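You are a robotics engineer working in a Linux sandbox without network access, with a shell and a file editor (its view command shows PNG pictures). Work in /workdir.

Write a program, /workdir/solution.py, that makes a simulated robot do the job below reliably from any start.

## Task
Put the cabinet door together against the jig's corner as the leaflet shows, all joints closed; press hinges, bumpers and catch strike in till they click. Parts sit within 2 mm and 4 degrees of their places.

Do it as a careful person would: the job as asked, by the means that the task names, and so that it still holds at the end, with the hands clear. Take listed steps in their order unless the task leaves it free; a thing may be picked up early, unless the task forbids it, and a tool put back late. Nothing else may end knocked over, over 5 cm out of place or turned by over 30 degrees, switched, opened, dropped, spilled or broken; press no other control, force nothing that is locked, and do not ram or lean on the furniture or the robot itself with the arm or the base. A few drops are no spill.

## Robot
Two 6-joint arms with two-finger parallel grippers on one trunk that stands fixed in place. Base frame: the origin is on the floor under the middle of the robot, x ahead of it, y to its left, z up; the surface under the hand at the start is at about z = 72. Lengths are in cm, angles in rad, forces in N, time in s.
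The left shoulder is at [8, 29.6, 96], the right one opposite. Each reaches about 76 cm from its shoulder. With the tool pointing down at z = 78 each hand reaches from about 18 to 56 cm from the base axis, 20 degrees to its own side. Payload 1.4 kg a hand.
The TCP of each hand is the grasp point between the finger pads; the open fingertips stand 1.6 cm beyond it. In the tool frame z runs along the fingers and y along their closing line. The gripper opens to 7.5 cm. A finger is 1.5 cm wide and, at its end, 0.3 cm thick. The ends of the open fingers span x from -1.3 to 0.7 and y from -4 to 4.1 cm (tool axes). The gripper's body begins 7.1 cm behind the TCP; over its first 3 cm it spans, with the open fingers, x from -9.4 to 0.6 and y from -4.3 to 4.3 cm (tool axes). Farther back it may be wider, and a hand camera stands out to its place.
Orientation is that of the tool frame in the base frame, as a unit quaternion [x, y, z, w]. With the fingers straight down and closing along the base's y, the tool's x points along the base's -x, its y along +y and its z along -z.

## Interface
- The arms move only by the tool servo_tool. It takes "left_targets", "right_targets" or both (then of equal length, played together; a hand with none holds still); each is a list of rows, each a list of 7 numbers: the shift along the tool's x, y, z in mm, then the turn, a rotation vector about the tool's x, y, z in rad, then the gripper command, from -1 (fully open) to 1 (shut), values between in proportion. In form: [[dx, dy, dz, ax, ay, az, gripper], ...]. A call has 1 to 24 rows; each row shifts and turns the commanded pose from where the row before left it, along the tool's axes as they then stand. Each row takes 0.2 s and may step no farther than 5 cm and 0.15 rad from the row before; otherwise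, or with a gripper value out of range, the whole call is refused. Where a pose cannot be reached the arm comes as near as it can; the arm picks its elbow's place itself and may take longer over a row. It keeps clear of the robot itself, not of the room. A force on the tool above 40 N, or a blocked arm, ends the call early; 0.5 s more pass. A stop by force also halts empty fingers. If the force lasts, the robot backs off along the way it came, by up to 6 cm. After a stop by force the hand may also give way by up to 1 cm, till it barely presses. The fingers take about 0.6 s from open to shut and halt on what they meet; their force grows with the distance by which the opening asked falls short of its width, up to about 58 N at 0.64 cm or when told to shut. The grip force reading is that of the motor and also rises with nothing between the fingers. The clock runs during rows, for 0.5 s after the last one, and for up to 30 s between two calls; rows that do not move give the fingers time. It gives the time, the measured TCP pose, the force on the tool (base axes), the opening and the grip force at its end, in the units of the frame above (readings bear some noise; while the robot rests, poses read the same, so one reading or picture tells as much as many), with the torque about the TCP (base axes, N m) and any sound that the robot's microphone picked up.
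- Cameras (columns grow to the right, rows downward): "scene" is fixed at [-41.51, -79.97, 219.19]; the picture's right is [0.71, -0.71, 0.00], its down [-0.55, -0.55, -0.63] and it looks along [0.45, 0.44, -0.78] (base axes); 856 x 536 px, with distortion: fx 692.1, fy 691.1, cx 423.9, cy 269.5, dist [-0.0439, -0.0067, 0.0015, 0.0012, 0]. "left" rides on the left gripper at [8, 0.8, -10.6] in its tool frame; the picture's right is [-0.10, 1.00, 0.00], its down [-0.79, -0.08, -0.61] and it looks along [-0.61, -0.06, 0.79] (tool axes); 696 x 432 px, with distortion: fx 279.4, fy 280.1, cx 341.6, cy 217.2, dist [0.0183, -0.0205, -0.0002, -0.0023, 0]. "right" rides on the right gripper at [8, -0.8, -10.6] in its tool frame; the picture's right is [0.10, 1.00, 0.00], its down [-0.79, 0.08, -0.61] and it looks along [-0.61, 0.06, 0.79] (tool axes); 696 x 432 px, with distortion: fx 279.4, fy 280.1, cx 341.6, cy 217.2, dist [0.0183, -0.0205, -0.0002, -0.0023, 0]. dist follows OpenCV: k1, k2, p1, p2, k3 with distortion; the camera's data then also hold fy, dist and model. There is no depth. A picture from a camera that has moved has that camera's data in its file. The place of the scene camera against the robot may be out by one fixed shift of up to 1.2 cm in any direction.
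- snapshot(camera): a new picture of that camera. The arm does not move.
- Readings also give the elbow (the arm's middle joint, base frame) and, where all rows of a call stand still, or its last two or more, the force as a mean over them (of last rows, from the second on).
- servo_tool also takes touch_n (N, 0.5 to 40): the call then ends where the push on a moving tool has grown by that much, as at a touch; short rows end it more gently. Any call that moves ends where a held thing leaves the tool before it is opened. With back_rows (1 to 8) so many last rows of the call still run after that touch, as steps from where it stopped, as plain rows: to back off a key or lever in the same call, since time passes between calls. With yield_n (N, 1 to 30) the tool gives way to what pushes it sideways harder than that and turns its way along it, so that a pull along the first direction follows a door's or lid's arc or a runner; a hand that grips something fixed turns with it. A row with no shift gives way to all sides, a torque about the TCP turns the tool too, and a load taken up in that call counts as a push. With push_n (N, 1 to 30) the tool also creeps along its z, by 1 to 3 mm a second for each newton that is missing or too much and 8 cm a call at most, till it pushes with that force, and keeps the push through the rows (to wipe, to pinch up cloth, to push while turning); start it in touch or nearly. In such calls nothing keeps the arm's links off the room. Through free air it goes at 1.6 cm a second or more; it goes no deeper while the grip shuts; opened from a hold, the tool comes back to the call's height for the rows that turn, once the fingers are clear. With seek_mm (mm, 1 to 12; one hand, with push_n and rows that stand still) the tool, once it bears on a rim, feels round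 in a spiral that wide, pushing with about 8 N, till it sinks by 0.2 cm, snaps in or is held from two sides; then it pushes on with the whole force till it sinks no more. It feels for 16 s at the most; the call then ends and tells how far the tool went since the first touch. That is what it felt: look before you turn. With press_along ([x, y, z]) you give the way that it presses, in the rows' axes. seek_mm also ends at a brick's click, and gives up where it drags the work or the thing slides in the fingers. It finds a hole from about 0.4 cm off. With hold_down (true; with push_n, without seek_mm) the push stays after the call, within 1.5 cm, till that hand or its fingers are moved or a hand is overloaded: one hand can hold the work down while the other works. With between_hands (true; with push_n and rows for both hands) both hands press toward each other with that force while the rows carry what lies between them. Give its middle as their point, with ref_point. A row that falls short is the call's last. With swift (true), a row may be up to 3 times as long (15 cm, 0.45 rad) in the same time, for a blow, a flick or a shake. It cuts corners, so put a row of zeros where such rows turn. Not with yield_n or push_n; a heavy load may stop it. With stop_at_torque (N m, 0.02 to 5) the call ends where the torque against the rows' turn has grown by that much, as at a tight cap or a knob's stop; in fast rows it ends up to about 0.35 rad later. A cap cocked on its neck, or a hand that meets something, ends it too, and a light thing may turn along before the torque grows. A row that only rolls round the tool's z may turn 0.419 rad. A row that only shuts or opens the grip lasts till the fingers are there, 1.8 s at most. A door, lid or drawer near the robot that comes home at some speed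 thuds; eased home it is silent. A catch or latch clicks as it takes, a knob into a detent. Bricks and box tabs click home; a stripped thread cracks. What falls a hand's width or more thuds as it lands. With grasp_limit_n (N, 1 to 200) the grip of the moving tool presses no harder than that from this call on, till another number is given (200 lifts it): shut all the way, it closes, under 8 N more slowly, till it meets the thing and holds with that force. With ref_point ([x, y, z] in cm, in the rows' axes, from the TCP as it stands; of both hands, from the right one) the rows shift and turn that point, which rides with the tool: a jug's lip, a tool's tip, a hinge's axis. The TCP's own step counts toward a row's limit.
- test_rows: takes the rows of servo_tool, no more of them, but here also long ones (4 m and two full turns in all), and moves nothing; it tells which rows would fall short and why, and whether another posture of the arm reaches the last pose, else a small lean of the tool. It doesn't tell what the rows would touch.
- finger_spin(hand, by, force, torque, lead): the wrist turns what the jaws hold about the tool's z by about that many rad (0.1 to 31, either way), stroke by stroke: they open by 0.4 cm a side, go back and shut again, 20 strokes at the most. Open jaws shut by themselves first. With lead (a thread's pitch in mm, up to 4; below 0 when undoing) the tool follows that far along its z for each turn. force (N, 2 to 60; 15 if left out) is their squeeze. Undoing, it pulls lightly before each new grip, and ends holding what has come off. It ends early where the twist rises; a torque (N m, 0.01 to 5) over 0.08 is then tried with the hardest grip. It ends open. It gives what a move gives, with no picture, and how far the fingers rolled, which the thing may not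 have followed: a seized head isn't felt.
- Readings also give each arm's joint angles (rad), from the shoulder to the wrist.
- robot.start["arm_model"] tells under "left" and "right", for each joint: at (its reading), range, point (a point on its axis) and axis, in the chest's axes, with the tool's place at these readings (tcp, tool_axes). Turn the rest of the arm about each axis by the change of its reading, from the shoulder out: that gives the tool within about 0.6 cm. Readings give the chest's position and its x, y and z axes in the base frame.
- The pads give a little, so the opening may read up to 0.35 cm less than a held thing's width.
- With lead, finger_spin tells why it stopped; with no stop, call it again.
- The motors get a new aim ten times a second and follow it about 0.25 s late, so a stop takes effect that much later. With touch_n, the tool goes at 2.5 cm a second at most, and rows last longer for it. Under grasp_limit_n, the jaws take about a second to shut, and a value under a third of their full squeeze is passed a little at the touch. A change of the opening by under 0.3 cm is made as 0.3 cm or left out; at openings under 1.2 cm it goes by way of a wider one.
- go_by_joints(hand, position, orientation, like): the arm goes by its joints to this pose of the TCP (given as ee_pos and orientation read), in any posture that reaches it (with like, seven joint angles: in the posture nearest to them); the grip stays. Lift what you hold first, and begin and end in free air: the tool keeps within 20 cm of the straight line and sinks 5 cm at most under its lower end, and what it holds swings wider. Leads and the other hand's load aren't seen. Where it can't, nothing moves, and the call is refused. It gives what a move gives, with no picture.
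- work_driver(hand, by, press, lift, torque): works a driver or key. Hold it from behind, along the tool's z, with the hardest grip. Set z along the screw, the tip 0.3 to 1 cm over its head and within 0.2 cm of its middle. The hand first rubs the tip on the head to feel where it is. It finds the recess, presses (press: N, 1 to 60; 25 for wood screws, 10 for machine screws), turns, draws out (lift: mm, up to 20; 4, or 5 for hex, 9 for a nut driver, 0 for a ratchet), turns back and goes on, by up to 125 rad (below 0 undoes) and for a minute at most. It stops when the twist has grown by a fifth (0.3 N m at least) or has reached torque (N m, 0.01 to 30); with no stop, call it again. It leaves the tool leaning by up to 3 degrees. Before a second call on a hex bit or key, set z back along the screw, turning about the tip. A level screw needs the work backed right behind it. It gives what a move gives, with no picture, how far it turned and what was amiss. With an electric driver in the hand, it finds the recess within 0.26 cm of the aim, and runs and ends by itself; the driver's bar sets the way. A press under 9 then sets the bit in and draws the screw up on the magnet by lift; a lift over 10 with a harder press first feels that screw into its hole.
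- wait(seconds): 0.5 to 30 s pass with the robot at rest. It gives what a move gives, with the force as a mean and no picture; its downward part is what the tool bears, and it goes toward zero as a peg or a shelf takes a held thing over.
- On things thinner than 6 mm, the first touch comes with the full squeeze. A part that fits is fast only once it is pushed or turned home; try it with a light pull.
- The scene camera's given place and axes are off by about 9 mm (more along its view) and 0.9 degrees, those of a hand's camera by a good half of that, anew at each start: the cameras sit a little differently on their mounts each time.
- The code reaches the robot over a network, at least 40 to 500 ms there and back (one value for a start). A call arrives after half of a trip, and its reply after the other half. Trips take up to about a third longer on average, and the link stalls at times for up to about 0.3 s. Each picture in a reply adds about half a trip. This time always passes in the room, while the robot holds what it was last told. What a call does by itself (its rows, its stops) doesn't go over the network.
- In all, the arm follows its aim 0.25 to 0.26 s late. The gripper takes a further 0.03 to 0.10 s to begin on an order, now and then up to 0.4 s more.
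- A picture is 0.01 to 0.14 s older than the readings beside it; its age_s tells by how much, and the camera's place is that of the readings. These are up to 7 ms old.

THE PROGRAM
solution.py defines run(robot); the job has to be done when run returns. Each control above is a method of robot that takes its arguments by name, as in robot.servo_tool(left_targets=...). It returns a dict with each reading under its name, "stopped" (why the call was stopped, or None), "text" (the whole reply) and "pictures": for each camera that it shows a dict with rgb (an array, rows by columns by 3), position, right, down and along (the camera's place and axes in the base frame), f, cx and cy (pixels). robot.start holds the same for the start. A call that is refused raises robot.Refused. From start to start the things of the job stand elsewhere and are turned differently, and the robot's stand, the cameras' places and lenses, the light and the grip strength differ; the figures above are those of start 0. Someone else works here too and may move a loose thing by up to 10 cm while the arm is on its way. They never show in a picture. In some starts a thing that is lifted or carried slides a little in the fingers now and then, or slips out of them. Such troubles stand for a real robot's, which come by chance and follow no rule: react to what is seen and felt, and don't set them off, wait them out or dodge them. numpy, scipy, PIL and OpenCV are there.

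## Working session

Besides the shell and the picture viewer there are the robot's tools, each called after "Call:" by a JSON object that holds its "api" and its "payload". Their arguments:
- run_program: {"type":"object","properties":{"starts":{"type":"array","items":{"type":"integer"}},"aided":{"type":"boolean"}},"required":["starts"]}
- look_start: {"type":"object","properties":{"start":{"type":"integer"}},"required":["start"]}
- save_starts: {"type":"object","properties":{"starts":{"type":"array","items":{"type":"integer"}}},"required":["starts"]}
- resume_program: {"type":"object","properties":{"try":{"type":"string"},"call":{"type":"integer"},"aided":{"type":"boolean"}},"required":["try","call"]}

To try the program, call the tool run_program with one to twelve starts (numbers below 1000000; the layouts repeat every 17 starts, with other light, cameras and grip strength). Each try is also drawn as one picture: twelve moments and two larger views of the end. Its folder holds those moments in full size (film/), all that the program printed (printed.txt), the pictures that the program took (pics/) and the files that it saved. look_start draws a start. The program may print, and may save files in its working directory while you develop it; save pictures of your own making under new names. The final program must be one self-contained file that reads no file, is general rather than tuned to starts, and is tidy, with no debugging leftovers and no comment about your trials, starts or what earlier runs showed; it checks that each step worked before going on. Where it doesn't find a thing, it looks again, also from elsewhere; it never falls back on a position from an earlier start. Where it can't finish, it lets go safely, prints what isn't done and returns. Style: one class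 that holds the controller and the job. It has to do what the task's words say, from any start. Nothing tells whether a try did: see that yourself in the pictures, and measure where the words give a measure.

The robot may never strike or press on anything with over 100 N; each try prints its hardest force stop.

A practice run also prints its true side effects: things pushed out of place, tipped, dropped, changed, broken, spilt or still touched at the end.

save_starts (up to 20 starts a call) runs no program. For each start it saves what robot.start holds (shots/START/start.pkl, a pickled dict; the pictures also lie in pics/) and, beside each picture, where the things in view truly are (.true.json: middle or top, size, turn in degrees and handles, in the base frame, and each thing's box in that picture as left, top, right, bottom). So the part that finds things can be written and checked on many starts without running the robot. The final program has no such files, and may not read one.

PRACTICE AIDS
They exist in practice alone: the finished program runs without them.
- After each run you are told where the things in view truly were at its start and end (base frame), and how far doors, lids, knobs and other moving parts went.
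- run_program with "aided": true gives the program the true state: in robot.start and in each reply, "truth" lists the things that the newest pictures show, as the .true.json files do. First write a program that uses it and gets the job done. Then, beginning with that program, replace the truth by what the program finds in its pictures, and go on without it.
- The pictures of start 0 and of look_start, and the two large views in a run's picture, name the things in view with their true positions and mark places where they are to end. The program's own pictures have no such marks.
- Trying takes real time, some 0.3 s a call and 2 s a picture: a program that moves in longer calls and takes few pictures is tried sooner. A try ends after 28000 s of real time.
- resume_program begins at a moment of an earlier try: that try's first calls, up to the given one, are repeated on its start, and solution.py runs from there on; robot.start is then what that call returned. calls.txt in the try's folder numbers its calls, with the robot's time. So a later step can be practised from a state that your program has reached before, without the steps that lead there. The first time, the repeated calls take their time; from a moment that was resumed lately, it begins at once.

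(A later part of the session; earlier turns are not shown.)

```bash
cd /workdir/dev; cat src/30_find.py
```

```text
# ---------------------------------------------------------------- finding parts

CELL, MAP_LOW, MAP_HIGH = 0.125, np.array([-40, -90]), np.array([30, 50])


def under(relief, points):
    """What a map of the bench holds under these points."""
    cells = np.clip(np.round((points[..., :2] - MAP_LOW) / CELL).astype(int), 0, np.array(relief.shape[:2]) - 1)
    return relief[cells[..., 0], cells[..., 1]]


def overhead(views, colour, points):
    """The likeness to a material at these points, as a mean over the views; the nearer ones count more."""
    total, weights = np.zeros((2, *points.shape[:-1]), np.float32)
    for view in views:
        spots, seen = project(view, points)
        weight = 1 / ((points[seen] - np.float32(view.pose[:3, 3])) ** 2).sum(1)
        total[seen] += weight * likeness(sample(view.tones, spots[seen]), colour)
        weights[seen] += weight
    return total / (weights + 1e-5)


def footprint(image, low, cell, pieces, value=1):
    """Fills in the plan of convex pieces on a map that begins at low."""
    for piece in pieces:
        outline = cv2.convexHull(np.round((piece[:, 1::-1] - low[::-1]) / cell * 16).astype(np.int32))
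        cv2.fillConvexPoly(image, outline, value, shift=4)
    return image


def placed(kind, frame):
    return [apply(frame, piece) for piece in kind.pieces]


def standing_out(likely, plan):
    """For each place of the plan on the map, how much likelier its inside is than a band round it."""
    band = cv2.dilate(plan, np.ones((3, 3)), iterations=4) - plan
    return cv2.matchTemplate(likely, plan / plan.sum() - band / band.sum(), cv2.TM_CCORR)


def lying(kind, count):
    """The ways that a part can lie with its middle over the origin, at so many headings."""
    frames = []
    for rest in kind.rests:
        upright_and_round = len(kind.turns) > 2 and abs(rest[2, 2]) > 0.9
        centred = pose(-apply(rest, [kind.middle])[0] * (X + Y)) @ rest
        frames += list(turned(Z, np.linspace(0, 360, 1 if upright_and_round else count, False)) @ centred)
    return np.array(frames)


def proposals(kind, views, low, high, ground, count):
    """Rough poses on the ground, the best first, at which the kind's plan stands out from its surroundings."""
    radius = length(kind.points - kind.middle).max()
    cell = np.clip(radius / 25, 0.15, 0.3)
    size = int(radius / cell) + 8
    points = plane(low - size * cell, high + size * cell, cell, 0)
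    points[..., 2] = under(ground, points)
    height = 2 * kind.half[2] if kind.rims is not None else min(np.ptp(kind.points[:, 0]) / 2, 1.3)
    likely = overhead(views, kind.colour, points + np.float32(height * Z))
    likely[points[..., 2] > 3.5] = 0
    points = points[size:-size, size:-size]
    frames = lying(kind, int(8 * radius) + 4)
    best, which = np.full(points.shape[:2], -1.0), np.zeros(points.shape[:2], int)
    for index, frame in enumerate(frames):
        pieces = placed(kind, frame)[:1 if kind.rims is not None else None]
        plan = footprint(np.zeros((2 * size + 1,) * 2, np.float32), np.full(2, -size * cell), cell, pieces)
        score = standing_out(likely, plan)
        which[score > best] = index
        best = np.maximum(best, score)
    found = []
    for _ in range(count):
        at = np.unravel_index(best.argmax(), best.shape)
        found.append(pose(points[at]) @ frames[which[at]])
        best[length(points - points[at]) < max(2, np.ptp(kind.points[:, :2], axis=0).min())] = -1
    return found


def best_views(views, kind, frame, count=4):
    """The views that show the most of a part, and the largest."""
    def worth(view):
        return project(view, apply(frame, kind.points))[1].mean() ** 2 / length(view.pose[:3, 3] - frame[:3, 3])

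    return sorted(views, key=worth, reverse=True)[:count]


def in_front(piece):
    """The part of a convex piece, given in a camera's frame, that lies before the camera."""
    near, far = piece[piece[:, 2] <= 2, None], piece[piece[:, 2] > 2]
    return np.concatenate([far, *near + (far - near) * (2 - near[..., 2:]) / (far - near)[..., 2:]])


def masked(view, pieces):
    """The view with these convex pieces left out of what it shows clearly."""
    back = inv(view.pose)
    local = [in_front(piece) for piece in (apply(back, piece) for piece in pieces) if piece[:, 2].max() > 2]
    return SimpleNamespace(**{**vars(view), "clear": paint(view.clear.copy(), view, local, 0, margin=2)})


def zoomed(view, spot, cell, size):
    """The part of a view round a spot, so many pixels either way, at about so many cm a pixel."""
    scale = length(view.pose[:3, 3] - spot) / view.lens[0, 0] / cell
    corner = size - scale * pixels(view, apply(inv(view.pose), [spot]))[0]
    warp = np.array([[scale, 0, corner[0]], [0, scale, corner[1]], [0, 0, 1]])
    tones, clear = (cv2.warpAffine(image, warp[:2], (2 * size + 1,) * 2) for image in (view.tones, view.clear))
    return SimpleNamespace(pose=view.pose, lens=warp @ view.lens, distortion=view.distortion, tones=tones, clear=clear)


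def overlaps(kind, frames, shifts, views):
    """For each pose and each shift of it, from 0 to 1: how nearly the outline covers a patch of its material and no more."""
    spot = apply(frames[0], [kind.middle])[0]
    cell = max(0.09, length(kind.points - kind.middle).max() / 22)
    size, spare = 40, int(1.5 * length(shifts).max() / cell) + 2
    total, weights = np.zeros((2, len(frames), len(shifts)))
    for view in views:
        patch = zoomed(view, spot, cell, size + spare)
        clear = patch.clear.astype(np.float32)
        likely = likeness(patch.tones, kind.colour) * clear
        at = pixels(patch, apply(inv(view.pose), spot + shifts)) - size
        for i, frame in enumerate(frames):
            inside = paint(np.zeros_like(clear), patch, placed(kind, inv(view.pose) @ frame), 1)[spare:-spare, spare:-spare]
            band = cv2.dilate(inside, np.ones((3, 3)), iterations=5) - inside
            hit, stray, seen = (cv2.matchTemplate(image, part, cv2.TM_CCORR) / (inside.sum() + 1)
                                for image, part in ((likely, inside), (likely, band), (clear, inside)))
            ratio = hit / (stray + 0.8 * seen + 0.2)
            total[i] += sample(seen * (ratio + cv2.dilate(ratio, np.ones((3, 3)))) / 2, at)
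            weights[i] += sample(seen, at)
    return np.maximum(total, 0) / np.maximum(weights, 0.5)


def likely_poses(kind, views, guess, reach):
    """The four poses near a guess in which a piece of hardware best matches the pictures, then the best of its other rests."""
    middle = apply(guess, [kind.middle])[0]
    spot = np.r_[middle[:2], apply(guess, kind.points)[:, 2].min()]
    frames, steps = pose(spot) @ lying(kind, 30 if kind is HINGE else 16), np.linspace(-reach, reach, 25)
    shifts = grid(steps, steps, [0])
    scores = overlaps(kind, frames, shifts, best_views(views, kind, guess, 3))
    order = np.argsort(-scores.max(1))
    ranks = np.union1d(range(4), np.unique(frames[order, 2, 2].round(2), return_index=True)[1])
    return [pose(shifts[scores[i].argmax()]) @ frames[i] for i in order[ranks]]


def marks_seen(kind, frame, views):
    """From -1 to 1, how much darker a board's marks look than their mirror images across its long axis."""
    if not len(kind.marks):
        return 0
    spots, contrasts = apply(frame, [kind.marks, kind.marks * (2 * (kind.lengthwise + Z) - 1)]), [0]
    for view in views:
        pixel, seen = project(view, spots)
        dark, light = sample(view.tones, pixel)[..., 0] + 1.0
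        contrasts += list(((light - dark) / (light + dark))[seen.all(0)])
    return np.mean(np.clip(4 * np.array(contrasts), -1, 1))


def head_seen(frame, views):
    """From 0 to 1, how well the shading of the strike's head suits this pose: its top is even, unlike its side or its peg."""
    peg_up, spreads = frame[2, 2] < -0.5, []
    face = lathe([(radius, 0 if peg_up else 1) for radius in (0.1, 0.3, 0.5)], sides=12)
    plane_terms = face * (X + Y) + Z
    for view in views:
        spots, seen = project(view, apply(frame, face))
        if seen.all() and unit(view.pose[:3, 3] - frame[:3, 3]) @ frame[:3, 2] * (-1 if peg_up else 1) > 0.45:
            light = sample(view.tones, spots)[:, 0] + 10.0
            spreads.append((light - plane_terms @ linalg.lstsq(plane_terms, light)[0]).std() / light.mean())
    return np.interp(np.mean(spreads or 0), [0.035, 0.11], [0, 1] if peg_up else [1, 0])


def find_jig(views):
    """The jig's pose in the frame of the views, by its dark plate."""
    best, middle = (-1, None), pose([13.25, 15.25, 0])
    for level in (71.8, 72.6, 73.4):
        points = plane([5, -45], [80, 60], 0.3, level)
        likely = np.pad(overhead(views, PLATE, points), 80)
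        for frame in turned(Z, np.arange(-30, 31, 2)) @ middle:
            plan, low = np.zeros((161, 161), np.float32), np.full(2, -24)
            footprint(plan, low, 0.3, [apply(frame, box((-26.5, 0), (-30.5, 0), (0, 0)))])
            score = standing_out(likely, footprint(plan, low, 0.3, apply(frame, STRIPS), 0))
            if score.max() > best[0]:
                best = score.max(), pose(points.reshape(-1, 3)[score.argmax()]) @ frame
    return best_fit(JIG, pose(grid(*[[-0.4, 0.4]] * 3)) @ best[1], views, loose(1, 0.6, 0, 2), 0.8)


def find_wall(views):
    """The x at which the bench ends."""
    points = plane([5, -62], [40, 30], 0.25, BENCH)
    return points[(np.percentile(overhead(views, TABLE, points), 85, axis=1) > 0.5).sum(), 0, 0]


def wall_pieces(wall):
    return [grid([wall], [y, y + 10], [BENCH, 10, 30]) for y in range(-120, 70, 10)]


def clutter(views, things, wall):
    """A height map of whatever dark or metal stands on the bench: what no two pictures see past."""
    points = plane(MAP_LOW, MAP_HIGH, 2 * CELL, BENCH)
    inside = (points[..., 0] > -28) & (points[..., 0] < wall - 0.8) & (points[..., 1] < 30)
    white = [piece for thing in things if thing.kind.colour == WHITE for piece in placed(thing.kind, thing.pose)]
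    verdicts = []
    for view in views:
        solid = np.maximum(likeness(view.tones, METAL), likeness(view.tones, RUBBER)) > 0.4
        verdicts.append(np.where(solid, masked(view, white + wall_pieces(wall)).clear, 2 * view.clear))
    heights = np.full(inside.shape, BENCH, np.float32)
    for level in np.arange(0.2, 12, 0.5):
        column = np.float32(points[inside] * [1, 1, 0] + level * Z)
        votes = np.array([sample(verdict, project(view, column)[0], cv2.INTER_NEAREST) * project(view, column)[1]
                          for view, verdict in zip(views, verdicts)])
        solid, free = (votes == 1).sum(0), (votes == 2).sum(0)
        inside[inside] = (solid >= 2) & (free < np.maximum(2, solid / 3))
        heights[inside] = level + 0.5
    # Low specks, and blobs that lie mostly on known things, are screws, glare or those things themselves.
    known = footprint(np.zeros(inside.shape, np.uint8), MAP_LOW, 2 * CELL,
                      [piece for thing in things for piece in placed(thing.kind, thing.pose)])
    blobs, count = ndimage.label(ndimage.binary_dilation(heights > BENCH, iterations=2))
    labels = np.arange(count + 1)
    false = (ndimage.mean(cv2.dilate(known, np.ones((13, 13))), blobs, labels) > 0.5) | (ndimage.maximum(heights, blobs, labels) < 2)
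    heights[false[blobs] | ndimage.binary_dilation(known, iterations=3)] = BENCH
    # What is tall near the wall leans on it, as the leaflets do.
    heights[np.logical_or.accumulate((heights > 12) & (points[..., 0] > wall - 17))] = 30
    heights[points[..., 0] > wall] = 60
    return heights.repeat(2, 0).repeat(2, 1)


def tilted(frame):
    return frame[2, 2] < np.cos(0.04)


def resting(kind, frame, ground):
    """The pose in which a level board, let down from above this pose, comes to lie on what a height map shows."""
    spots = grid(*(np.linspace(0.2 - half, half - 0.2, int(5 * half)) for half in kind.half[:2]), [1])
    slope_x, slope_y, level = optimize.linprog(Z, -spots, -under(ground, apply(frame, spots)), bounds=(None, None)).x
    return pose((level + kind.half[2] - frame[2, 3]) * Z) @ frame @ pose(turn=np.arctan([slope_y, -slope_x, 0]))


def freedom_of(kind, frame):
    """How a part's pose may differ from the way that it was taken to lie."""
    if kind.rims is None:
        return loose(0.6, 0.3, 5, 10) if kind is HINGE else loose(0.5, 0.1, 0, 15)
    return loose(0.6, 0.4, 8, 3) if kind is PLANK or tilted(frame) else loose(0.6, 0, 0, 4)


def viewing_distance(kind):
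    return 18 + length(kind.points).max() / 2


def fitted(kind, guess, views, plain, freedom, reach):
    """The pose fitted from a guess, its score (about 1 for the real thing, below 0.5 for none) and the share of its edges seen.

    The plain views are the same ones without what looks like the part's material but is something else.
    """
    count = 3 if kind.rims is None else 6
    frame, share = fit_edges(kind, guess, best_views(views, kind, guess, count), freedom, reach)
    if kind.rims is not None:
        return frame, share, share
    cover = overlaps(kind, [frame], np.zeros((1, 3)), best_views(plain, kind, guess, count)).item()
    return frame, 1.45 * share ** 0.3 * cover ** 1.5, share


def judged(kind, guess, views, plain):
    """As fitted, but it also counts whether a board's marks are there and whether hardware lies as it mostly does."""
    frame, score, _ = fitted(kind, guess, views, plain, freedom_of(kind, guess), 0.5 if kind.rims is None else 0.8)
    if len(kind.marks):
        score *= 0.55 + 0.55 * marks_seen(kind, frame, best_views(views, kind, frame, 6))
    elif kind.rims is None and abs(frame[2, 2] - kind.rests[int(kind is HINGE), 2, 2]) > 0.3:
        score *= 0.86
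    if kind is STRIKE:
        score *= 0.62 + 0.38 * head_seen(frame, best_views(views, kind, frame, 3))
    return frame, score * (1.15 if kind is BUMPER else 1)


def exposed(thing, relief):
    """The thing's kind without those rims that lie against or under something else, and those pieces that are in a hole."""
    kind = SimpleNamespace(**vars(thing.kind))
    if kind.rims is not None:
        points = apply(thing.pose, kind.rims[:, 0])
        kind.rims = kind.rims[points[:, 2] > under(relief, points)[:, 2] + 0.1]
    elif thing.home:
        kind.pieces = [piece for piece in kind.pieces if piece[:, 2].max() > 0]
    return kind
```

```bash
cd /workdir/dev; cat src/40_plan.py; cat ed.py; cat pr2.py
```

```text
# ---------------------------------------------------------------- room to move

RADII = np.array([0, 0.125, 0.25, 0.5, 1, 2], np.float32)
ATTITUDES = aimed(0, 0, 0, *grid(np.arange(-180, 180, 15), np.arange(-45, 61, 15), np.arange(-45, 46, 15)).T)
FLAT_ATTITUDES = aimed(0, 0, 0, *grid(np.arange(-180, 180, 10), [-15, 0, 15], [-67, -60, -53, 53, 60, 67]).T)


def raise_map(heights, thing):
    """Raises a height map to the thing's upper faces."""
    for piece, faces in zip(placed(thing.kind, thing.pose), thing.kind.faces):
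        first, last = (np.clip((ends[:2] - MAP_LOW) / CELL + 1, 0, heights.shape).astype(int)
                       for ends in (piece.min(0) - CELL, piece.max(0)))
        patch = heights[first[0]:last[0], first[1]:last[1]]
        faces = faces @ inv(thing.pose)
        slopes = np.where(faces[:, 2] < 0, np.minimum(faces[:, 2], -1e-3), np.maximum(faces[:, 2], 1e-3))
        places = MAP_LOW + CELL * grid(*map(np.arange, first, last))
        levels = -(places @ faces[:, :2].T + faces[:, 3] - 0.02) / slopes
        top, bottom = levels[:, slopes > 0].min(1), levels[:, slopes < 0].max(1)
        np.maximum(patch, np.where(top >= bottom, top - 0.02, BENCH).reshape(patch.shape), out=patch, casting="unsafe")


def grown(heights):
    """The height map with everything on it made wider by each of RADII."""
    discs = [cv2.getStructuringElement(cv2.MORPH_ELLIPSE, (2 * round(radius / CELL) + 1,) * 2) for radius in RADII]
    return np.stack([cv2.dilate(heights, disc) for disc in discs], -1)


def gaps(relief, points):
    """How far points are from what the map shows. Height counts double, as it is the better known."""
    return np.minimum(RADII, 2 * (points[..., 2:].astype(np.float32) - under(relief, points))).max(-1)


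def gripper_points(opening):
    """Points on the gripper, its camera and its wrist, and how many times more room than the fingertips each wants."""
    levels = [1.6, 1.25, 0.9, 0.3, -0.4, -1, -1.6, -2.4, -3.5, -4.7, -6]
    sections = np.column_stack([np.interp(levels, FINGER[::-1, 0], column[::-1]) for column in FINGER.T])
    points = np.concatenate([
        *finger_points(opening, sections, np.linspace(0, 1, 4)),
        grid(np.linspace(-10.7, 0.6, 5), np.linspace(-4.3, 4.3, 5), [-7.1]), grid([-10.7, -5, 0.6], [-4.6, 0, 4.6], [-10.1]),
        grid([6.5, 10.2], [-2.6, 0, 2.6], [-13.5, -8.9]), grid([3.5, 11.6], [-2.6, 0, 2.6], [-11]),
        lathe([(4.5, -14), (4.5, -19)], WRIST[0], sides=8)])
    return points, np.interp(points[:, 2], [-7, 0], [4, 1])


def room(arm, relief, tools, opening, load=None, least_slack=0.04, in_flight=False):
    """The room round the gripper at these poses, by its tightest point; below zero if the arm cannot get there.

    A hand in flight strays from its path, so its fingers and its load then want as much room as the rest of it.
    """
    points, wants = gripper_points(opening)
    if in_flight:
        points, wants = points if load is None else np.concatenate([points, load]), 4
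    flat, points = tools.reshape(-1, 4, 4).astype(np.float32), points.astype(np.float32)
    result, reached = np.full(len(flat), -1.0), np.flatnonzero(flat[:, 2, 2] < 0.5)
    reached = reached[(gaps(relief, apply(flat[reached], points[::23])) > -2).all(1)]
    joints = joints_for(arm, flat[reached])
    reached, joints = reached[slack(joints) > least_slack], joints[slack(joints) > least_slack]
    for first in range(0, len(reached), 500):
        batch = slice(first, first + 500)
        frames, spots = forward(arm.hand, joints[batch]), apply(flat[reached[batch]], points) - np.float32(0.5 * in_flight * Z)
        body = off_body(apply(frames[:, -1], points[::2])).min(1)
        forearm = gaps(relief, (base_of(arm) @ frames[:, 3])[:, None, :3, 3] + 4 * np.r_[np.eye(3), -np.eye(3)]).min(1)
        result[reached[batch]] = np.min([(gaps(relief, spots) / wants).min(1), body / 2, forearm / 4], 0)
    return np.maximum(result, -1).reshape(tools.shape[:-2])


def strain(arm, tools):
    """A cost for postures near the joints' limits, across the trunk, stretched or folded."""
    joints = joints_for(arm, tools)
    elbow = np.interp(joints[..., 2], [0.7, 0.9, 2.6, 2.9], [1, 0, 0, 4])
    return 0.1 / np.maximum(slack(joints), 0.01) + 5 * np.maximum(joints[..., 0] - 0.8, 0) + elbow


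def awkwardness(arm, relief, tools, opening, hover=2.5):
    """The cost of working at these poses, coming straight down to them; infinite where that cannot be done."""
    clear = room(arm, relief, tools, opening)
    costs, fine = np.full(clear.shape, np.inf), clear > 0.1
    reached = slack(joints_for(arm, pose(hover * Z) @ tools[fine])) > 0.03
    costs[fine] = np.where(reached, 0.5 / clear[fine] + strain(arm, tools[fine]), np.inf)
    return costs


def to_ease(arm, points):
    """The level shifts that bring points to the distance from the shoulder at which the arm works best."""
    to_shoulder = ((base_of(arm) @ forward(arm.hand, arm.joints)[0])[:3, 3] - points) * (X + Y)
    return to_shoulder - 36 * unit(to_shoulder)


def route(arm, relief, goal, load):
    """The lowest way through free air to the goal, as poses to go to in turn."""
    ends = np.array([arm.tool, goal])
    least_slack = min(0.04, slack(joints_for(arm, ends)).min() - 0.02)

    def distance(start, end):
        return length(twist_between(start, end) * np.repeat([1, 12], 3))

    def shortfall(stops):
        path = np.concatenate([between(arm, *leg, np.linspace(0, 1, int(distance(*leg)) + 2)) for leg in zip(stops, stops[1:])])
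        wanted = np.minimum(0.45, 0.2 * distance(ends[:, None], path).min(0) - 0.3)
        return (np.maximum(wanted - room(arm, relief, path, arm.opening, load, least_slack, in_flight=True), 0) ** 2).sum()

    ways = [[arm.tool, goal]]
    for back, up in sorted(grid([0, 3, 7, 12, 20], [0, 2, 4, 7, 11, 16, 22]).tolist(), key=sum)[1:]:
        rises = np.maximum(ends[:, 2, 3].min() + up - ends[:, 2, 3], 0)
        joints = joints_for(arm, pose(to_ease(arm, ends[:, :3, 3]) * back / 20 + np.outer(rises, Z)) @ ends)
        ways.append([arm.tool, *tool_for(arm, np.clip(joints, *LIMITS + [[0.05], [-0.05]])), goal])
    costs = list(itertools.takewhile(bool, map(shortfall, ways)))
    return ways[len(costs) if len(costs) < len(ways) else np.argmin(costs + np.linspace(0, 0.01, len(ways)))]


# ---------------------------------------------------------------- grasps

def lowest(tools, opening=0):
    """How far the fingers reach down from the TCP."""
    return (finger_points(opening).reshape(-1, 3) @ np.swapaxes(tools[..., :3, :3], -1, -2))[..., 2].min(-1)


def board_grasps(kind, pitches):
    """Tool poses in a board's frame with the fingers on its long sides, what each costs, and the width between them."""
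    depths, spans = ([0.7, 0.48], [0, 1.5, 3, 8.4]) if kind is PLANK else ([0.62, 1.4], np.array([0, 0.15, 0.3]) * kind.half.max())
    flip, pitch, depth, shift = grid([0, 180], pitches, depths, np.unique([spans, np.negative(spans)])).T
    tools = aimed(0, 0, 0, flip, pitch)
    tools[:, 0, 3] = shift - apply(tools, [[-0.15, 0, 1.3]])[:, 0, 0]
    tools[:, 2, 3] = kind.half[2] - depth - lowest(tools)
    costs = np.abs(shift) / 3 + (pitch / 30) ** 2 / depth + 1 / depth + (depth < 0.6) * (4 + shift ** 2)
    return turned(Z, 0 if kind is RAIL else 90) @ tools, costs, 2 * kind.half[:2].min()


def arm_grasps(pitches):
    """The same for the sides of a hinge's arm."""
    flip, pitch, height, depth = grid([0, 180], pitches, [3.2, 4.4, 5.4], [0.6, 1.1]).T
    tools = pose(0.6 * X + np.outer(height, Z)) @ aimed(0, 0, 0, flip, pitch) @ pose(np.outer(depth - 1.6, Z) + 0.2 * X)
    return tools, np.abs(height - 4.2) / 2 + 1 / depth, 1.7


def under_pads(tools, points):
    """How far inside the fingers' outline these points lie, seen along the closing line."""
    x, _, z = np.moveaxis(apply(inv(tools), points), -1, 0)
    return np.min([1.6 - z, FINGER_FRONT - x, x - np.interp(z, FINGER[::-1, 0], FINGER[::-1, 1])], 0)


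def end_on(middle, headings, depths, shifts):
    """Tool poses that close along a part's axis. They come from these headings, to these depths past the axis."""
    heading, flip, depth, shift = grid(headings, [0, 180], depths, shifts).T
    return (pose(middle * Z) @ turned(Z, heading) @ turned(Y, -90) @ turned(Z, 90 + flip)
            @ pose(np.outer(depth - 1.6, Z) + np.outer(shift + 0.2, X)))


def cup_grasps(headings):
    """Grasps across the rim of a hinge's cup and the pin next to it, clear of the foot of the arm."""
    tools = end_on(-0.55, headings, np.arange(-0.9, 0.7, 0.25), np.arange(-2.25, 2.3, 0.25))
    rim_cover = under_pads(tools, lathe([(1.45, 0)], sides=48)).max(1)
    pin_cover = under_pads(tools, [[-0.95, -2.35, 0], [-0.95, 2.35, 0]]).max(1)
    foot = -under_pads(tools, grid([0.27, 0.6, 0.95], [-0.64, 0, 0.64], [0])).max(1)
    margin = np.minimum(foot, np.maximum(rim_cover, pin_cover + 0.15) + 0.5 * np.clip(np.minimum(rim_cover, pin_cover), -0.2, 0.3))
    return tools[margin > 0.35], 2 / margin[margin > 0.35], 1.25


def head_grasps(kind, pitches):
    """The same for the round head of a bumper or the strike; the more of its side the pads cover, the better."""
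    radius, height = kind.pieces[0][16, ::2]
    flip, pitch, depth, shift = grid([0, 180], pitches, [0.15, 0.3, 0.5], [-0.25, 0, 0.25]).T
    tools = pose(height / 2 * Z) @ aimed(0, 0, 0, flip, pitch) @ pose(np.outer(depth - 1.6, Z) + np.outer(shift + 0.16, X))
    cover = np.clip(0.5 + under_pads(tools, np.linspace(0, height, 9)[:, None] * Z) / 0.5, 0, 1).mean(1)
    return tools[cover > 0.55], 8 * (1 - cover[cover > 0.55]), 2 * radius


def grasps_of(kind, spacing):
    """All grasps for a kind of thing, at pitches so many degrees apart, with their costs and widths."""
    pitches = np.arange(-180, 180, spacing)
    if kind.rims is not None:
        families = [board_grasps(kind, pitches[np.abs(pitches - 5) < 52])]
    elif kind is HINGE:
        families = [arm_grasps(pitches[np.abs(pitches) < 166]), cup_grasps(pitches[np.abs(pitches) < 53])]
    else:
        families = [head_grasps(kind, pitches)]
    if kind is BUMPER:
        families.append((end_on(0.1, [0], [0.2], [-0.25, 0, 0.25]), np.tile([6, 4, 6], 2), 2))
    return [np.concatenate(part) for part in zip(*((tools, costs, np.full(len(tools), width)) for tools, costs, width in families))]


def outline(kind):
    """Points all round a thing, close enough together to check its room by."""
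    if kind.rims is None:
        return kind.points[::3]
    counts = np.ceil(kind.half[:2] * 1.5).astype(int) + 1
    bottom = grid(*(np.linspace(-half, half, count) for half, count in zip(kind.half, counts)), [-kind.half[2]])
    return np.concatenate([kind.points, bottom[(np.abs(bottom[:, :2]) > kind.half[:2] - 0.01).any(1)]])


def levelled(thing):
    """The pose that a thing is taken by, and how much lower the fingers then go.

    A plank that leans is taken more nearly level than it lies, with the lower finger just on the bench.
    """
    if thing.kind is not PLANK or abs(thing.pose[2, 0]) < 0.1:
        return thing.pose, 0
    tilt = np.arcsin(thing.pose[2, 0])
    frame = thing.pose @ pose(turn=(tilt - np.clip(tilt, -0.15, 0.15)) * Y)
    rise = max(apply(thing.pose, PLANK.points)[:, 2].min(), BENCH) + 0.35 - apply(frame, PLANK.points)[:, 2].min()
    return pose(rise * Z) @ frame, 0.2
import re
D='/workdir/dev/src/'
def sub(f,a,b,n=1):
    s=open(D+f).read(); assert a in s,(f,a); open(D+f,'w').write(s.replace(a,b) if n==0 else s.replace(a,b,n))
def fn(f,name,new):
    """replace a function or method by name"""
    s=open(D+f).read()
    m=re.search(r'^( *)(@staticmethod\n *)?def '+name+r'\(.*?(?=^\1(?:def |@|# ---|class |[A-Z_]+[ ,].*=)|^[^ \n]|\Z)',s,re.S|re.M); assert m,(f,name)
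    tail=m[0][len(m[0].rstrip('\n')):]
    open(D+f,'w').write(s[:m.start()]+(new.strip('\n')+tail if new.strip() else '')+s[m.end():])
def add(f,new):
    s=open(D+f).read(); open(D+f,'w').write(s.rstrip('\n')+'\n'+new.rstrip('\n')+'\n')
from devrun import *
import re
data=[]
for run in sorted(os.path.basename(f) for f in glob.glob('/workdir/runs/04[57]_*')):
    L=[l for l in open(f'/workdir/runs/{run}/printed.txt').read().split('\n') if 'restless' not in l and 'consensus' not in l]
    V=None
    for i,l in enumerate(L):
        if 'fingertips' in l and 'fit catch stile' in L[i+1] and re.search('fit (bumper|catch strike)',L[i+2]) and ' press 6' in L[i+3]+L[i+4]:
            t=int(re.match(r'\[(\d+)\]',L[i+1]).group(1))
            V=V or views(run); v=load(min(V,key=lambda v:abs(v.time-t)))
            j=restore(f'/workdir/runs/{run}/ck_h2.pkl',None); j.things=v.things; j.note=lambda*a:0
            st=j.all(CATCH_STILE)[0]
            at=np.array(re.findall(r'\[(.*?)\]',L[i+2])[-1].split(),float)
            th=min((o for o in j.things if o.kind.rims is None),key=lambda o:length(o.pose[:3,3]-at))
            hw=[p for o in j.things if o.kind.rims is None for p in placed(o.kind,o.pose)]
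            p=[x for x in L[i+3:i+5] if ' press 6' in x][0]; pz=np.array(re.search(r'press 6 \[(.*?)\]',p).group(1).split(),float)
            k=i+3;n=0
            while 'press' in L[k] or 'TEXT' in L[k] or 'jab' in L[k] or 'STOPPED' in L[k]:
                if 'snap' in L[k]: break
                n+='press' in L[k] or 'jab' in L[k];k+=1
            row=[];P0=v.pose.copy()
            for sharp,fr,reach,dz,tf,w in ((0,loose(.6,.4,0,2),.8,0,.15,.7),(0,loose(.3,0,0,1),.5,-.1,.15,.7),(1,loose(.3,0,0,1),.5,-.1,.2,.85),(None,0,0,-.1,.3,1)):
                v.pose=P0;kind=exposed(st,j.relief(st))
                if sharp: kind.rims=sharp_rims(kind,st.pose,v)
                f,s=(pose(dz*Z)@st.pose,0) if sharp is None else fit_edges(kind,pose(dz*Z)@st.pose,[masked(v,hw)],fr,reach)
                if sharp is not None and s<(.48 if not sharp else .2): f=pose(dz*Z)@st.pose
                err=f@inv(st.pose); v.pose=pose(-.1*Z)@inv(err)@P0
                g=j.refit(th,[v],loose(tf,.08,0,0),least=.01)
                aim=apply(err,[th.pose[:3,3]+w*(g-th.pose)[:3,3]])[0]-th.pose[:3,3]
                row.append(aim[:2])
            print(run[-3:],t,th.kind.name[:2],'snap' if 'snap' in L[k] else 'NO  ','%2d'%n,'drift %5.2f %5.2f |'%tuple(pz[:2]),' | '.join('%5.2f %5.2f'%tuple(r) for r in row))
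            del v.rgb,v.tones
```

```bash
cd /workdir/dev; cat src/50_class.py src/99_run.py; sed -n 196,206p src/60_handle.py; cp -r src src_bak16
```

```text
# ---------------------------------------------------------------- the job

# Where the left hand looks from at first (x, y, z, yaw, pitch, lean); the right one does the same 50 cm to the right.
SURVEY = np.array([[30, 50, 86, 15, -8, 0], [45, 50, 87, 0, 25, 0], [40, 44, 86, -50, 10, 0], [30, 36, 92, -10, -20, 25],
                   [45, 28, 90, 0, 15, 0], [42, 20, 86, 40, 35, 0], [46, 12, 88, -15, 20, -20], [32, 12, 87, -65, -10, 0],
                   [28, 22, 88, 0, -22, 0], [36, 30, 88, 65, -5, 0], [40, 38, 86, -15, 42, -15]])
SWEEP = np.array([[-15, 20, 0], [8, 20, 0], [-13, -14, 0], [8, -38, 0], [10, -54, 0], [-2, -56, 0], [-15, -54, 0]])
RAY = unit(np.array([-8, 0, 11.6]))  # in the tool's axes, the line of sight to the fingertips
SIGHT = np.array([-0.33, 0, 0.944])  # in the tool's axes, the line of sight that passes just under the fingertips
BENCH_LOW, BENCH_HIGH = np.array([-28, -67]), np.array([20, 31])
PATIENCE = 4500  # seconds after which a step that fails is not begun anew


class DoorJob:
    def __init__(self, robot):
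        self.robot, self.clicks, self.pops, self.step = robot, 0, 0, None
        self.troubles = RuntimeError, ValueError, cv2.error, robot.Refused
        self.arms = self.left, self.right = [SimpleNamespace(
            hand=hand, state=np.r_[JOINT_ERRORS.ravel(), np.zeros(12)], mount=drawn_mount(hand), bench=None, joints=None,
            drift=np.zeros(6), lead=np.zeros(6), trim=np.zeros(6), force=np.zeros(3), point=FINGERTIP, asked=FULL_OPENING,
            held=None, grasp=None, origin=None, parked=False)
            for hand in HANDS]
        self.read(robot.start)
        for arm in self.arms:
            arm.command = arm.reading
        self.things, self.anchors, self.wall, self.surveyed = [], [], None, False
        self.clutter = np.full(np.round((MAP_HIGH - MAP_LOW) / CELL).astype(int), BENCH, np.float32)

    # ------------------------------------------------------------ controller

    def read(self, reply):
        """Takes in a reply. The joints' readings are coarser than the tool's, so they are worked out from that."""
        for arm in self.arms:
            hand = arm.hand
            reading = pose(reply[f"{hand}_ee_pos"], Rotation.from_quat(reply[f"{hand}_orientation"]).as_rotvec())
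            by_joints = forward(hand, np.delete(reply[f"{hand}_joint angles"], 2))[-1]
            arm.reading = nudged(reading, twist_between(reading, by_joints) * np.repeat([0, 0.5], 3))
            joints = inverse(hand, arm.reading)
            if arm.joints is not None:
                arm.drift = np.clip(arm.drift + (joints - arm.joints) / 0.004, -1, 1)
            arm.joints, arm.terms = joints, error_terms(arm, joints, arm.force)
            arm.tool = true_frames(hand, arm.state, joints, arm.terms)[-1]
            arm.opening = reply[f"{hand}_opening"]
            if arm.held:
                arm.held.pose = arm.tool @ inv(arm.grasp)
        self.reply = reply
        heard = reply.get("text", "").partition("heard:")[2].partition("\n")[0]
        self.clicks += "snap" in heard or "click" in heard
        self.pops += "pop" in heard

    def play(self, *moves, **options):
        """Plays paths of commanded poses, given as (arm, path); true if nothing stopped them."""
        rows = {}
        for arm, path in moves:
            steps = inv(np.concatenate([[arm.command], path[:-1]])) @ path
            grip = np.full(len(path), 1 - 2 * arm.asked / FULL_OPENING)
            rows[f"{arm.hand}_targets"] = np.column_stack([10 * steps[:, :3, 3], rotvec(steps), grip]).tolist()
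        for first in range(0, len(path), 24):
            self.read(self.robot.servo_tool(**{key: part[first:first + 24] for key, part in rows.items()}, **options))
            stopped = (self.reply["stopped"] or any(words in self.reply["text"] for words in ("out of reach", "commanded pose"))
                       or any(arm.held and arm.opening < 0.5 for arm, _ in moves))
            if stopped:
                self.note("STOPPED", self.reply["stopped"])
                break
        for arm, path in moves:
            arm.command = path[-1]
            if stopped:
                self.anchor(arm)
        return not stopped

    def anchor(self, arm):
        """Makes the commanded pose known again after a call that was cut short, by setting it to where the tool is."""
        arm.command, arm.lead, arm.force = arm.reading, np.zeros(6), np.zeros(3)
        try:
            self.read(self.robot.go_by_joints(
                hand=arm.hand, position=arm.reading[:3, 3].tolist(), like=list(self.reply[f"{arm.hand}_joint angles"]),
                orientation=Rotation.from_matrix(arm.reading[:3, :3]).as_quat().tolist()))
        except self.robot.Refused as error:
            self.note("anchor refused", error)
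            arm.trim = np.zeros(6)

    def commands(self, arm, path, force):
        """What to command so that the tool truly follows a path and comes to exert a force: the joints are soft."""
        joints, forces = joints_for(arm, path), np.linspace(arm.force, force, len(path))
        joints -= (error_terms(arm, joints, forces)[:, 1:] * arm.state[6:18].reshape(2, 6)).sum(1)
        give = bearing(arm, forward(arm.hand, joints), forces) / STIFFNESS
        for step, target in zip(np.diff(joints, axis=0), joints[1:]):
            arm.lead = np.clip(arm.lead + 3 * step, -FRICTION, FRICTION)
            target += arm.lead + arm.trim
        arm.force = np.array(force, float)
        return forward(arm.hand, np.clip(joints + give, *LIMITS + [[0.01], [-0.01]])[1:])[:, -1]

    def move(self, *ways, pace=4.0, force=(0, 0, 0), **options):
        """Moves each arm through its true poses, given as (arm, pose, ...), at so many cm a row; true unless stopped."""
        paths = [[arm.tool] for arm, *_ in ways]
        for leg in range(1, len(ways[0])):
            for count in itertools.count(1 + int(length((force - ways[0][0].force) * [1, 1, 0.25]))):
                parts = [between(way[0], path[-1], way[leg], eased(count)) for way, path in zip(ways, paths)]
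                steps = np.concatenate([inv(part[:-1]) @ part[1:] for part in parts])
                swings = np.concatenate([np.diff(joints_for(way[0], part)[:, :4], axis=0) for way, part in zip(ways, parts)])
                turn = max(length(rotvec(steps)).max(), np.abs(swings).max())
                if length(steps[:, :3, 3]).max() <= pace and turn <= min(0.12, pace / 15) or count > 70:
                    break
            for path, part in zip(paths, parts):
                path.extend(part[1:])
        moves = [(way[0], self.commands(way[0], np.array(path), force)) for way, path in zip(ways, paths)]
        moves = [(arm, np.concatenate([path, path[[-1, -1]]])) for arm, path in moves]
        for arm, _ in moves:
            arm.parked = False
        return self.play(*((arm, reachable_steps(arm.command, path)) for arm, path in moves), **options)

    def settle(self, arm, goal, tolerance=0.12):
        """Corrects a free arm till its tool is at the goal; returns how far off it stays."""
        for _ in range(6):
            error = twist_between(arm.tool, goal)
            if length(error * np.repeat([1, 4], 3)) < tolerance or length(error[:3]) > 1.5:
                break
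            arm.trim = np.clip(arm.trim + 0.55 * (joints_for(arm, goal) - joints_for(arm, arm.tool)), -0.04, 0.04)
            self.move((arm, goal))
        return length(arm.tool[:3, 3] - goal[:3, 3])

    def set_fingers(self, opening, *arms, **options):
        for arm in arms:
            arm.asked = float(np.clip(opening, 0, FULL_OPENING))
        self.play(*((arm, np.array([arm.command] * 3)) for arm in arms), **options)

    def rest(self, arm):
        for _ in range(4):
            before = arm.reading
            self.read(self.robot.wait(seconds=0.5))
            if length(before[:3, 3] - arm.reading[:3, 3]) < 0.1:
                break
            self.note("restless", length(before[:3, 3] - arm.reading[:3, 3]))

    def snapshot(self, arm):
        """A view from a hand's camera, once the arm has come to rest."""
        self.rest(arm)
        picture = self.robot.snapshot(camera=arm.hand)["pictures"][arm.hand]
        lens = np.array([[picture["f"], 0, picture["cx"] - 0.5], [0, picture["fy"], picture["cy"] - 0.5], [0, 0, 1]])
        view = SimpleNamespace(hand=arm.hand, rgb=picture["rgb"], lens=lens, distortion=np.array(picture["dist"], float),
                               joints=arm.joints, terms=arm.terms, opening=arm.opening, pose=arm.tool @ arm.mount)
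        view.clear = clear_of_gripper(view, arm.mount)
        if arm.bench is not None:
            view.tones = toned(view.rgb, arm.bench)
        return view

    # ------------------------------------------------------------ calibration and survey

    def calibrate_cameras(self):
        """Finds how each camera sits on its hand, by the fingers' outline against the wall."""
        least = dict.fromkeys(HANDS, np.inf)
        for height, pitch in ((104, 68), (110, 80), (101, 58)):
            self.move((self.left, aimed(40, 40, height, 0, pitch)), (self.right, aimed(40, -25, height, 0, pitch)))
            views = []
            for opening in (FULL_OPENING, 4):
                self.set_fingers(opening, *self.arms)
                views.append([self.snapshot(arm) for arm in self.arms])
            for arm, own in zip(self.arms, zip(*views)):
                twist, misfit = mount_from_fingers(arm.hand, own)
                self.note("fingers", arm.hand, round(misfit, 2))
                if misfit < least[arm.hand]:
                    least[arm.hand], arm.state[18:24], arm.mount = misfit, twist, nudged(drawn_mount(arm.hand), twist)
            if max(least.values()) < 0.6:
                break

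    def calibrate_arms(self):
        """Finds each arm's errors and the jig, whose frame is the world from here on."""
        self.set_fingers(0, *self.arms)
        for shift in ([0, 0, 0], [1, -4, 3], [-2, 4, 5]):
            views = []
            for stand in pose(shift) @ np.array([aimed(*row) for row in SURVEY]):
                self.move((self.left, stand), (self.right, pose(-50 * Y) @ stand))
                views.append([self.snapshot(arm) for arm in self.arms])
                if all(self.locate_jig(arm, list(own)) for arm, own in zip(self.arms, zip(*views))):
                    for arm in self.arms:
                        self.register(arm)
                    return
        raise RuntimeError("the jig isn't seen")

    def locate_jig(self, arm, views):
        """Works out an arm's errors from its views of the bench; true if they then show the jig."""
        arm.views = views
        arm.prior, arm.information = calibration(views, arm.state[18:24], 73)
        for view, camera in zip(views, modelled_cameras(views, arm.prior)[0]):
            view.pose = camera
        side = 25 * HANDS[arm.hand]
        arm.bench = bench_tone(views, plane([25, side - 30], [62, side + 30], 0.7, 72))
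        for view in views:
            view.tones = toned(view.rgb, arm.bench)
        jig, share = find_jig(views)
        self.note("jig", arm.hand, round(share, 2), jig[:3, 3])
        arm.prior[24:30] = np.r_[inv(jig)[:3, 3], rotvec(inv(jig))]
        arm.information[24:30, 24:30] = np.diag(np.repeat([1, 0.015], 3) ** -2)
        return share > 0.5

    def register(self, arm, boards=()):
        """Improves an arm's calibration by the edges of the jig and of these boards in its first views."""
        things = [(JIG, np.eye(4), np.zeros((0, 6)))] + [(thing.kind, thing.pose, freedom_of(thing.kind, thing.pose)) for thing in boards]
        state = registration(arm.views, arm.prior, arm.information, things)
        arm.state, arm.mount = state[:30], nudged(drawn_mount(arm.hand), state[18:24])
        self.read(self.reply)


def run(robot):
    DoorJob(robot).run()
    def correction(self, view, spot):
        """The small move that puts a view right, by what it shows round a spot of the jig and of the boards fast in it."""
        rims = []
        for thing in self.anchors:
            points, directions = np.moveaxis(sharp_rims(exposed(thing, self.relief(thing)), thing.pose, view), 1, 0)
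            rims.append(np.stack([apply(thing.pose, points) - spot, directions @ thing.pose[:3, :3].T], 1))
        hiding = [piece for thing in self.others(*self.anchors) for piece in placed(thing.kind, thing.pose)]
        frame, share = fit_edges(SimpleNamespace(colour=WOOD, rims=np.concatenate(rims), lengthwise=0 * X), pose(spot),
                                 [masked(view, hiding)], loose(0.2, 0.25, 0.4, 0.4), 0.5)
        self.note("  anchor %.2f" % share, twist_between(pose(spot), frame) * np.repeat([1, 57], 3))
        return pose(spot) @ inv(frame) if share > 0.35 else np.eye(4)
```

```bash
cd /workdir/dev; cat devrun.py mkinst.py build.sh; grep -n "put\b" ../runs/047_start14*/printed.txt | grep -v TEXT | head -0; for r in ../runs/047_start14*; do echo $r; grep -A3 -E "plan plank.*GOAL \[-16" $r/printed.txt | head -0; awk '/plan plank.*GOAL \[-16/{f=1} f&&/ put /{print; getline; print; getline; print; f=0}' $r/printed.txt | cut -c1-170; done
```

```text
import os; os.environ['OPENBLAS_NUM_THREADS']='1'
import pickle,time,sys,io,json,zlib
import numpy as np,cv2
cv2.setNumThreads(1)
import door
from door import *
np.set_printoptions(precision=2,suppress=True,linewidth=220)
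KINDS={v.name:v for v in vars(door).values() if isinstance(v,SimpleNamespace) and hasattr(v,'pieces')}
T0=time.time();LIMIT=[8500];SEEN={}
class Late(BaseException): pass
class Rec:
    def __init__(s,robot,n=0):
        s._r=robot; s.start=robot.start; s.Refused=robot.Refused; s.n=n; s.log=[]
    def __getattr__(s,name):
        f=getattr(s._r,name)
        def g(**kw):
            if time.time()-T0>LIMIT[0]: LIMIT[0]=1e9; raise Late
            r=f(**kw); s.n+=1
            odd=[l for l in r.get('text','').split('\n') if l and name!='snapshot' and not l.startswith(('stops so far','left_','right_','chest ','time'))]
            odd=[l for l in odd if SEEN.setdefault(l[:14],[]).append(0) or len(SEEN[l[:14]])<3 or any(w in l for w in ('heard','stopped','reach','commanded','short'))]
            if odd: print('  [%s] TEXT'%r.get('time'),' | '.join(odd)[:300])
            return r
        return g
class P(pickle.Pickler):
    def persistent_id(s,o):
        if isinstance(o,SimpleNamespace) and hasattr(o,'pieces') and KINDS.get(getattr(o,'name',0)) is o: return o.name
        if isinstance(o,Rec): return 'robot'
class U(pickle.Unpickler):
    def persistent_load(s,i): return None if i=='robot' else KINDS[i]
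def dump(o,f):
    with open(f,'wb') as h: P(h).dump(o)
def undump(f): return U(open(f,'rb')).load()
def save(job,name):
    d=dict(job.__dict__); d.pop('troubles'); d['reply']={k:v for k,v in d['reply'].items() if k!='pictures'}
    if name!='cal':
        for a in job.arms: a.views=[]
    dump((job.robot.n,d),f'ck_{name}.pkl'); print('CHECKPOINT',name,'call',job.robot.n,'t',job.reply.get('time'))
def restore(path,robot,cls=DoorJob):
    n,d=undump(path); job=cls.__new__(cls); job.__dict__.update(d); job.robot=Rec(robot,n) if robot is not None else None
    for a in job.arms:
        for k,v in dict(force=np.zeros(3),point=FINGERTIP,origin=None).items(): a.__dict__.setdefault(k,v)
    job.__dict__.setdefault('surveyed',True); job.__dict__.setdefault('clicks',0); job.__dict__.setdefault('pops',0); job.__dict__.setdefault('step',None)
    job.__dict__.setdefault('anchors',job.things[:1])
    for t in job.things: t.__dict__.setdefault('riders',[]); t.__dict__.setdefault('home',False); t.__dict__.setdefault('tried',[]); t.__dict__.setdefault('clicked',False)
    for t in job.things:
        if 'goal' not in t.__dict__: t.goal=min((g for k,g,_,_ in DOOR if k is t.kind),key=lambda g:length((g-t.pose)[:3,3]),default=None) if t.home else None
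    job.troubles=(RuntimeError,ValueError,cv2.error)+((robot.Refused,) if robot is not None else ())
    if robot is not None: job.read(robot.start)
    return job
def layout(robot):
    """which of the 17 layouts, by the folder's name"""
    i=int(os.getcwd().split('start')[-1])%17
    return i,pickle.load(open('/workdir/dev/lay.pkl','rb'))[i]
def things(j):
    for t in j.things[2:]: print('  ',t.kind.name,apply(t.pose,[t.kind.middle])[0],'z',t.pose[:3,2],'yaw %.0f'%np.degrees(np.arctan2(t.pose[1,1],t.pose[0,1])))
def door7(robot):
    j=restore('/workdir/runs/022_start7/ck_d.pkl',robot);k=restore('/workdir/runs/025_start7/ck_cal.pkl',None)
    j.wall=k.wall;j.clutter=k.clutter;j.things+=[t for t in k.things if t.kind.rims is None]
    j.all(CATCH_STILE)[0].pose=pose([-20.25,-14,.95]);j.all(HINGE_STILE)[0].pose=pose([-2.75,-14,.95])
    return j
def ck(j,name): j.read(j.robot.wait(seconds=.5)); save(j,name)
def keep(j):
    """keeps the data of all views; the pictures are in pics/"""
    snap=DoorJob.snapshot
    def s(self,arm):
        v=snap(self,arm)
        with open('views.pkl','ab') as h: P(h).dump(({k:x for k,x in vars(v).items() if k not in('rgb','tones','clear')},arm.bench,arm.mount,[(t.kind,t.pose.copy(),t.home) for t in self.things],self.reply['time']))
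        return v
    DoorJob.snapshot=s
    def note(self,*w):
        print(f"[{self.reply['time']:.0f}]",*w)
        if w[0]=='FAILED' and 'RuntimeError' not in w[1]: traceback.print_exc(file=sys.stdout)
    DoorJob.note=note
    DoorJob.checkpoint=lambda self,name:(ck(self,name),print('  cpu %.0f rss %d'%(time.process_time(),resource.getrusage(0).ru_maxrss//1024)),things(self) if name in('cal','x') else 0)
import resource,glob,traceback
def views(run):
    """[(view,things,time)], pictures loaded on demand by load(view)"""
    out=[];h=open(f'/workdir/runs/{run}/views.pkl','rb')
    pics=sorted(glob.glob(f'/workdir/runs/{run}/pics/*.png'),key=lambda f:int(f.split('/')[-1].split('_')[0]))
    while True:
        try: d,bench,mount,ts,t=U(h).load()
        except EOFError: break
        v=SimpleNamespace(**d,bench=bench,mount=mount,time=t,things=[SimpleNamespace(kind=k,pose=f,home=o,riders=[],tried=[]) for k,f,o in ts]);out.append(v)
    for v,f in zip(out[::-1],pics[::-1]): v.file=f
    return out
def load(v):
    if not hasattr(v,'rgb'):
        v.rgb=cv2.imread(v.file)[:,:,::-1].copy();v.clear=clear_of_gripper(v,v.mount)
        if v.bench is not None: v.tones=toned(v.rgb,v.bench)
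    return v
def whole(robot):
    j=DoorJob(Rec(robot)); keep(j)
    try: j.run()
    except (Exception,Late):
        traceback.print_exc(file=sys.stdout); ck(j,'crash')
    print('\n'*40+'END cpu %.0f wall %.0f'%(time.process_time(),time.time()-T0),'home',''.join(t.kind.name[0] for t in j.things if t.home))
"""self-contained instrumented solution"""
import re,ast,sys
d=open('/workdir/dev/door.py').read(); r=open('/workdir/dev/devrun.py').read()
r=r.replace('import door\nfrom door import *\n','').replace('vars(door).values()','list(globals().values())').replace('LIMIT=[8500]','LIMIT=[%s]'%(sys.argv[1] if len(sys.argv)>1 else 6000))
def top(s):
    out=set()
    for n in ast.parse(s).body:
        if isinstance(n,(ast.FunctionDef,ast.ClassDef)): out.add(n.name)
        elif isinstance(n,ast.Assign): out|={m.id for t in n.targets for m in ast.walk(t) if isinstance(m,ast.Name)}
    return out
print('clash',top(d)&top(r))
open('/workdir/solution.py','w').write("import os; os.environ['OPENBLAS_NUM_THREADS']='1'\n"+d+'\n'+r+'\ndef run(robot): whole(robot)\n')
cat /workdir/dev/src/*.py > /workdir/dev/door.py
../runs/047_start140
[1104]  put [ 0.12  0.01  0.59  0.   -0.01  0.  ]
[1111]   anchor 0.88 [-0.02  0.01  0.06 -0.17 -0.16 -0.04]
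[1111]   fit plank 0.79 0.79 [-0.34  0.44  0.    0.    0.   -0.01] [-16.53 -16.6    0.92]
[1350]  put [ 0.2   0.1   0.56  0.   -0.    0.  ]
[1357]   anchor 0.92 [ 0.03  0.03  0.02 -0.24 -0.2   0.03]
[1357]   slid 0.11>0.65 [-0.61 -0.33  0.    0.    0.   -0.08]
[1527]  put [ 0.37  0.13  0.19  0.01 -0.01 -0.  ]
[1534]   anchor 0.91 [-0.    0.01  0.03 -0.23 -0.18 -0.1 ]
[1534]   slid 0.13>0.24 [-0.51 -0.01  0.    0.    0.    0.03]
[1874]  put [ 0.05  0.18 -0.06  0.01 -0.   -0.  ]
[1881]   anchor 0.95 [ 0.04  0.05 -0.01 -0.29  0.19 -0.17]
[1881]   slid 0.11>0.25 [ 0.1   2.43  0.    0.    0.   -0.01]
../runs/047_start141
[729]  put [ 0.06 -0.07 -0.21 -0.   -0.   -0.  ]
[735]   anchor 0.72 [-0.02 -0.08 -0.03  0.06  0.29 -0.04]
[735]   fit plank 0.88 0.88 [0.07 0.18 0.   0.   0.   0.01] [-16.05 -16.84   0.92]
../runs/047_start142
[885]  put [-0.14 -0.09 -0.18 -0.    0.01 -0.  ]
[892]   anchor 0.68 [-0.06  0.04  0.1  -0.39 -0.01 -0.04]
[892]   fit plank 0.93 0.93 [ 0.13 -0.17  0.    0.    0.    0.  ] [-16.19 -17.16   0.92]
../runs/047_start143
[632]  put [ 0.05 -0.1   0.28 -0.01 -0.    0.  ]
[639]   anchor 0.83 [-0.05 -0.01  0.02 -0.05 -0.05 -0.1 ]
[639]   fit plank 0.92 0.92 [ 0.   -0.17  0.    0.    0.   -0.01] [-16.11 -17.2    0.92]
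../runs/047_start144
[750]  put [-0.1   0.09 -0.07  0.   -0.    0.  ]
[757]   anchor 0.82 [ 0.05  0.03  0.   -0.13  0.02 -0.01]
[757]   fit plank 0.91 0.91 [-0.1   0.09  0.    0.    0.    0.  ] [-16.4  -16.71   0.92]
../runs/047_start145
[845]  put [ 0.06  0.02 -0.18  0.   -0.   -0.  ]
[852]   anchor 0.89 [-0.04  0.08  0.07 -0.21 -0.1  -0.09]
[852]   fit plank 0.9 0.9 [ 0.1  -0.09  0.    0.    0.   -0.  ] [-16.   -16.91   0.92]
../runs/047_start146
[706]  put [ 0.12  0.13  0.09  0.01 -0.01  0.  ]
[712]   anchor 0.86 [ 0.04  0.08  0.14 -0.23 -0.13 -0.09]
[712]   fit plank 0.91 0.91 [-0.1   0.17  0.    0.    0.    0.  ] [-16.08 -16.54   0.92]
../runs/047_start147
[866]  put [ 0.09  0.01 -0.1  -0.   -0.    0.  ]
[872]   anchor 0.86 [-0.01 -0.09 -0.06 -0.1  -0.33 -0.26]
[872]   fit plank 0.88 0.88 [ 0.   -0.04  0.    0.    0.    0.  ] [-16.07 -16.95   0.92]
../runs/047_start148
[837]  put [ 0.08  0.02 -0.04  0.   -0.   -0.  ]
[844]   anchor 0.87 [-0.08  0.03  0.16 -0.2  -0.05 -0.12]
[844]   fit plank 0.92 0.92 [0.08 0.03 0.   0.   0.   0.  ] [-16.07 -16.91   0.92]
../runs/047_start149
[683]  put [ 0.    0.03 -0.12  0.01 -0.   -0.  ]
[689]   anchor 0.79 [-0.1   0.03 -0.01 -0.2  -0.33  0.01]
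[689]   fit plank 0.91 0.91 [ 0.11 -0.12  0.    0.    0.   -0.  ] [-16.1  -17.02   0.92]
```

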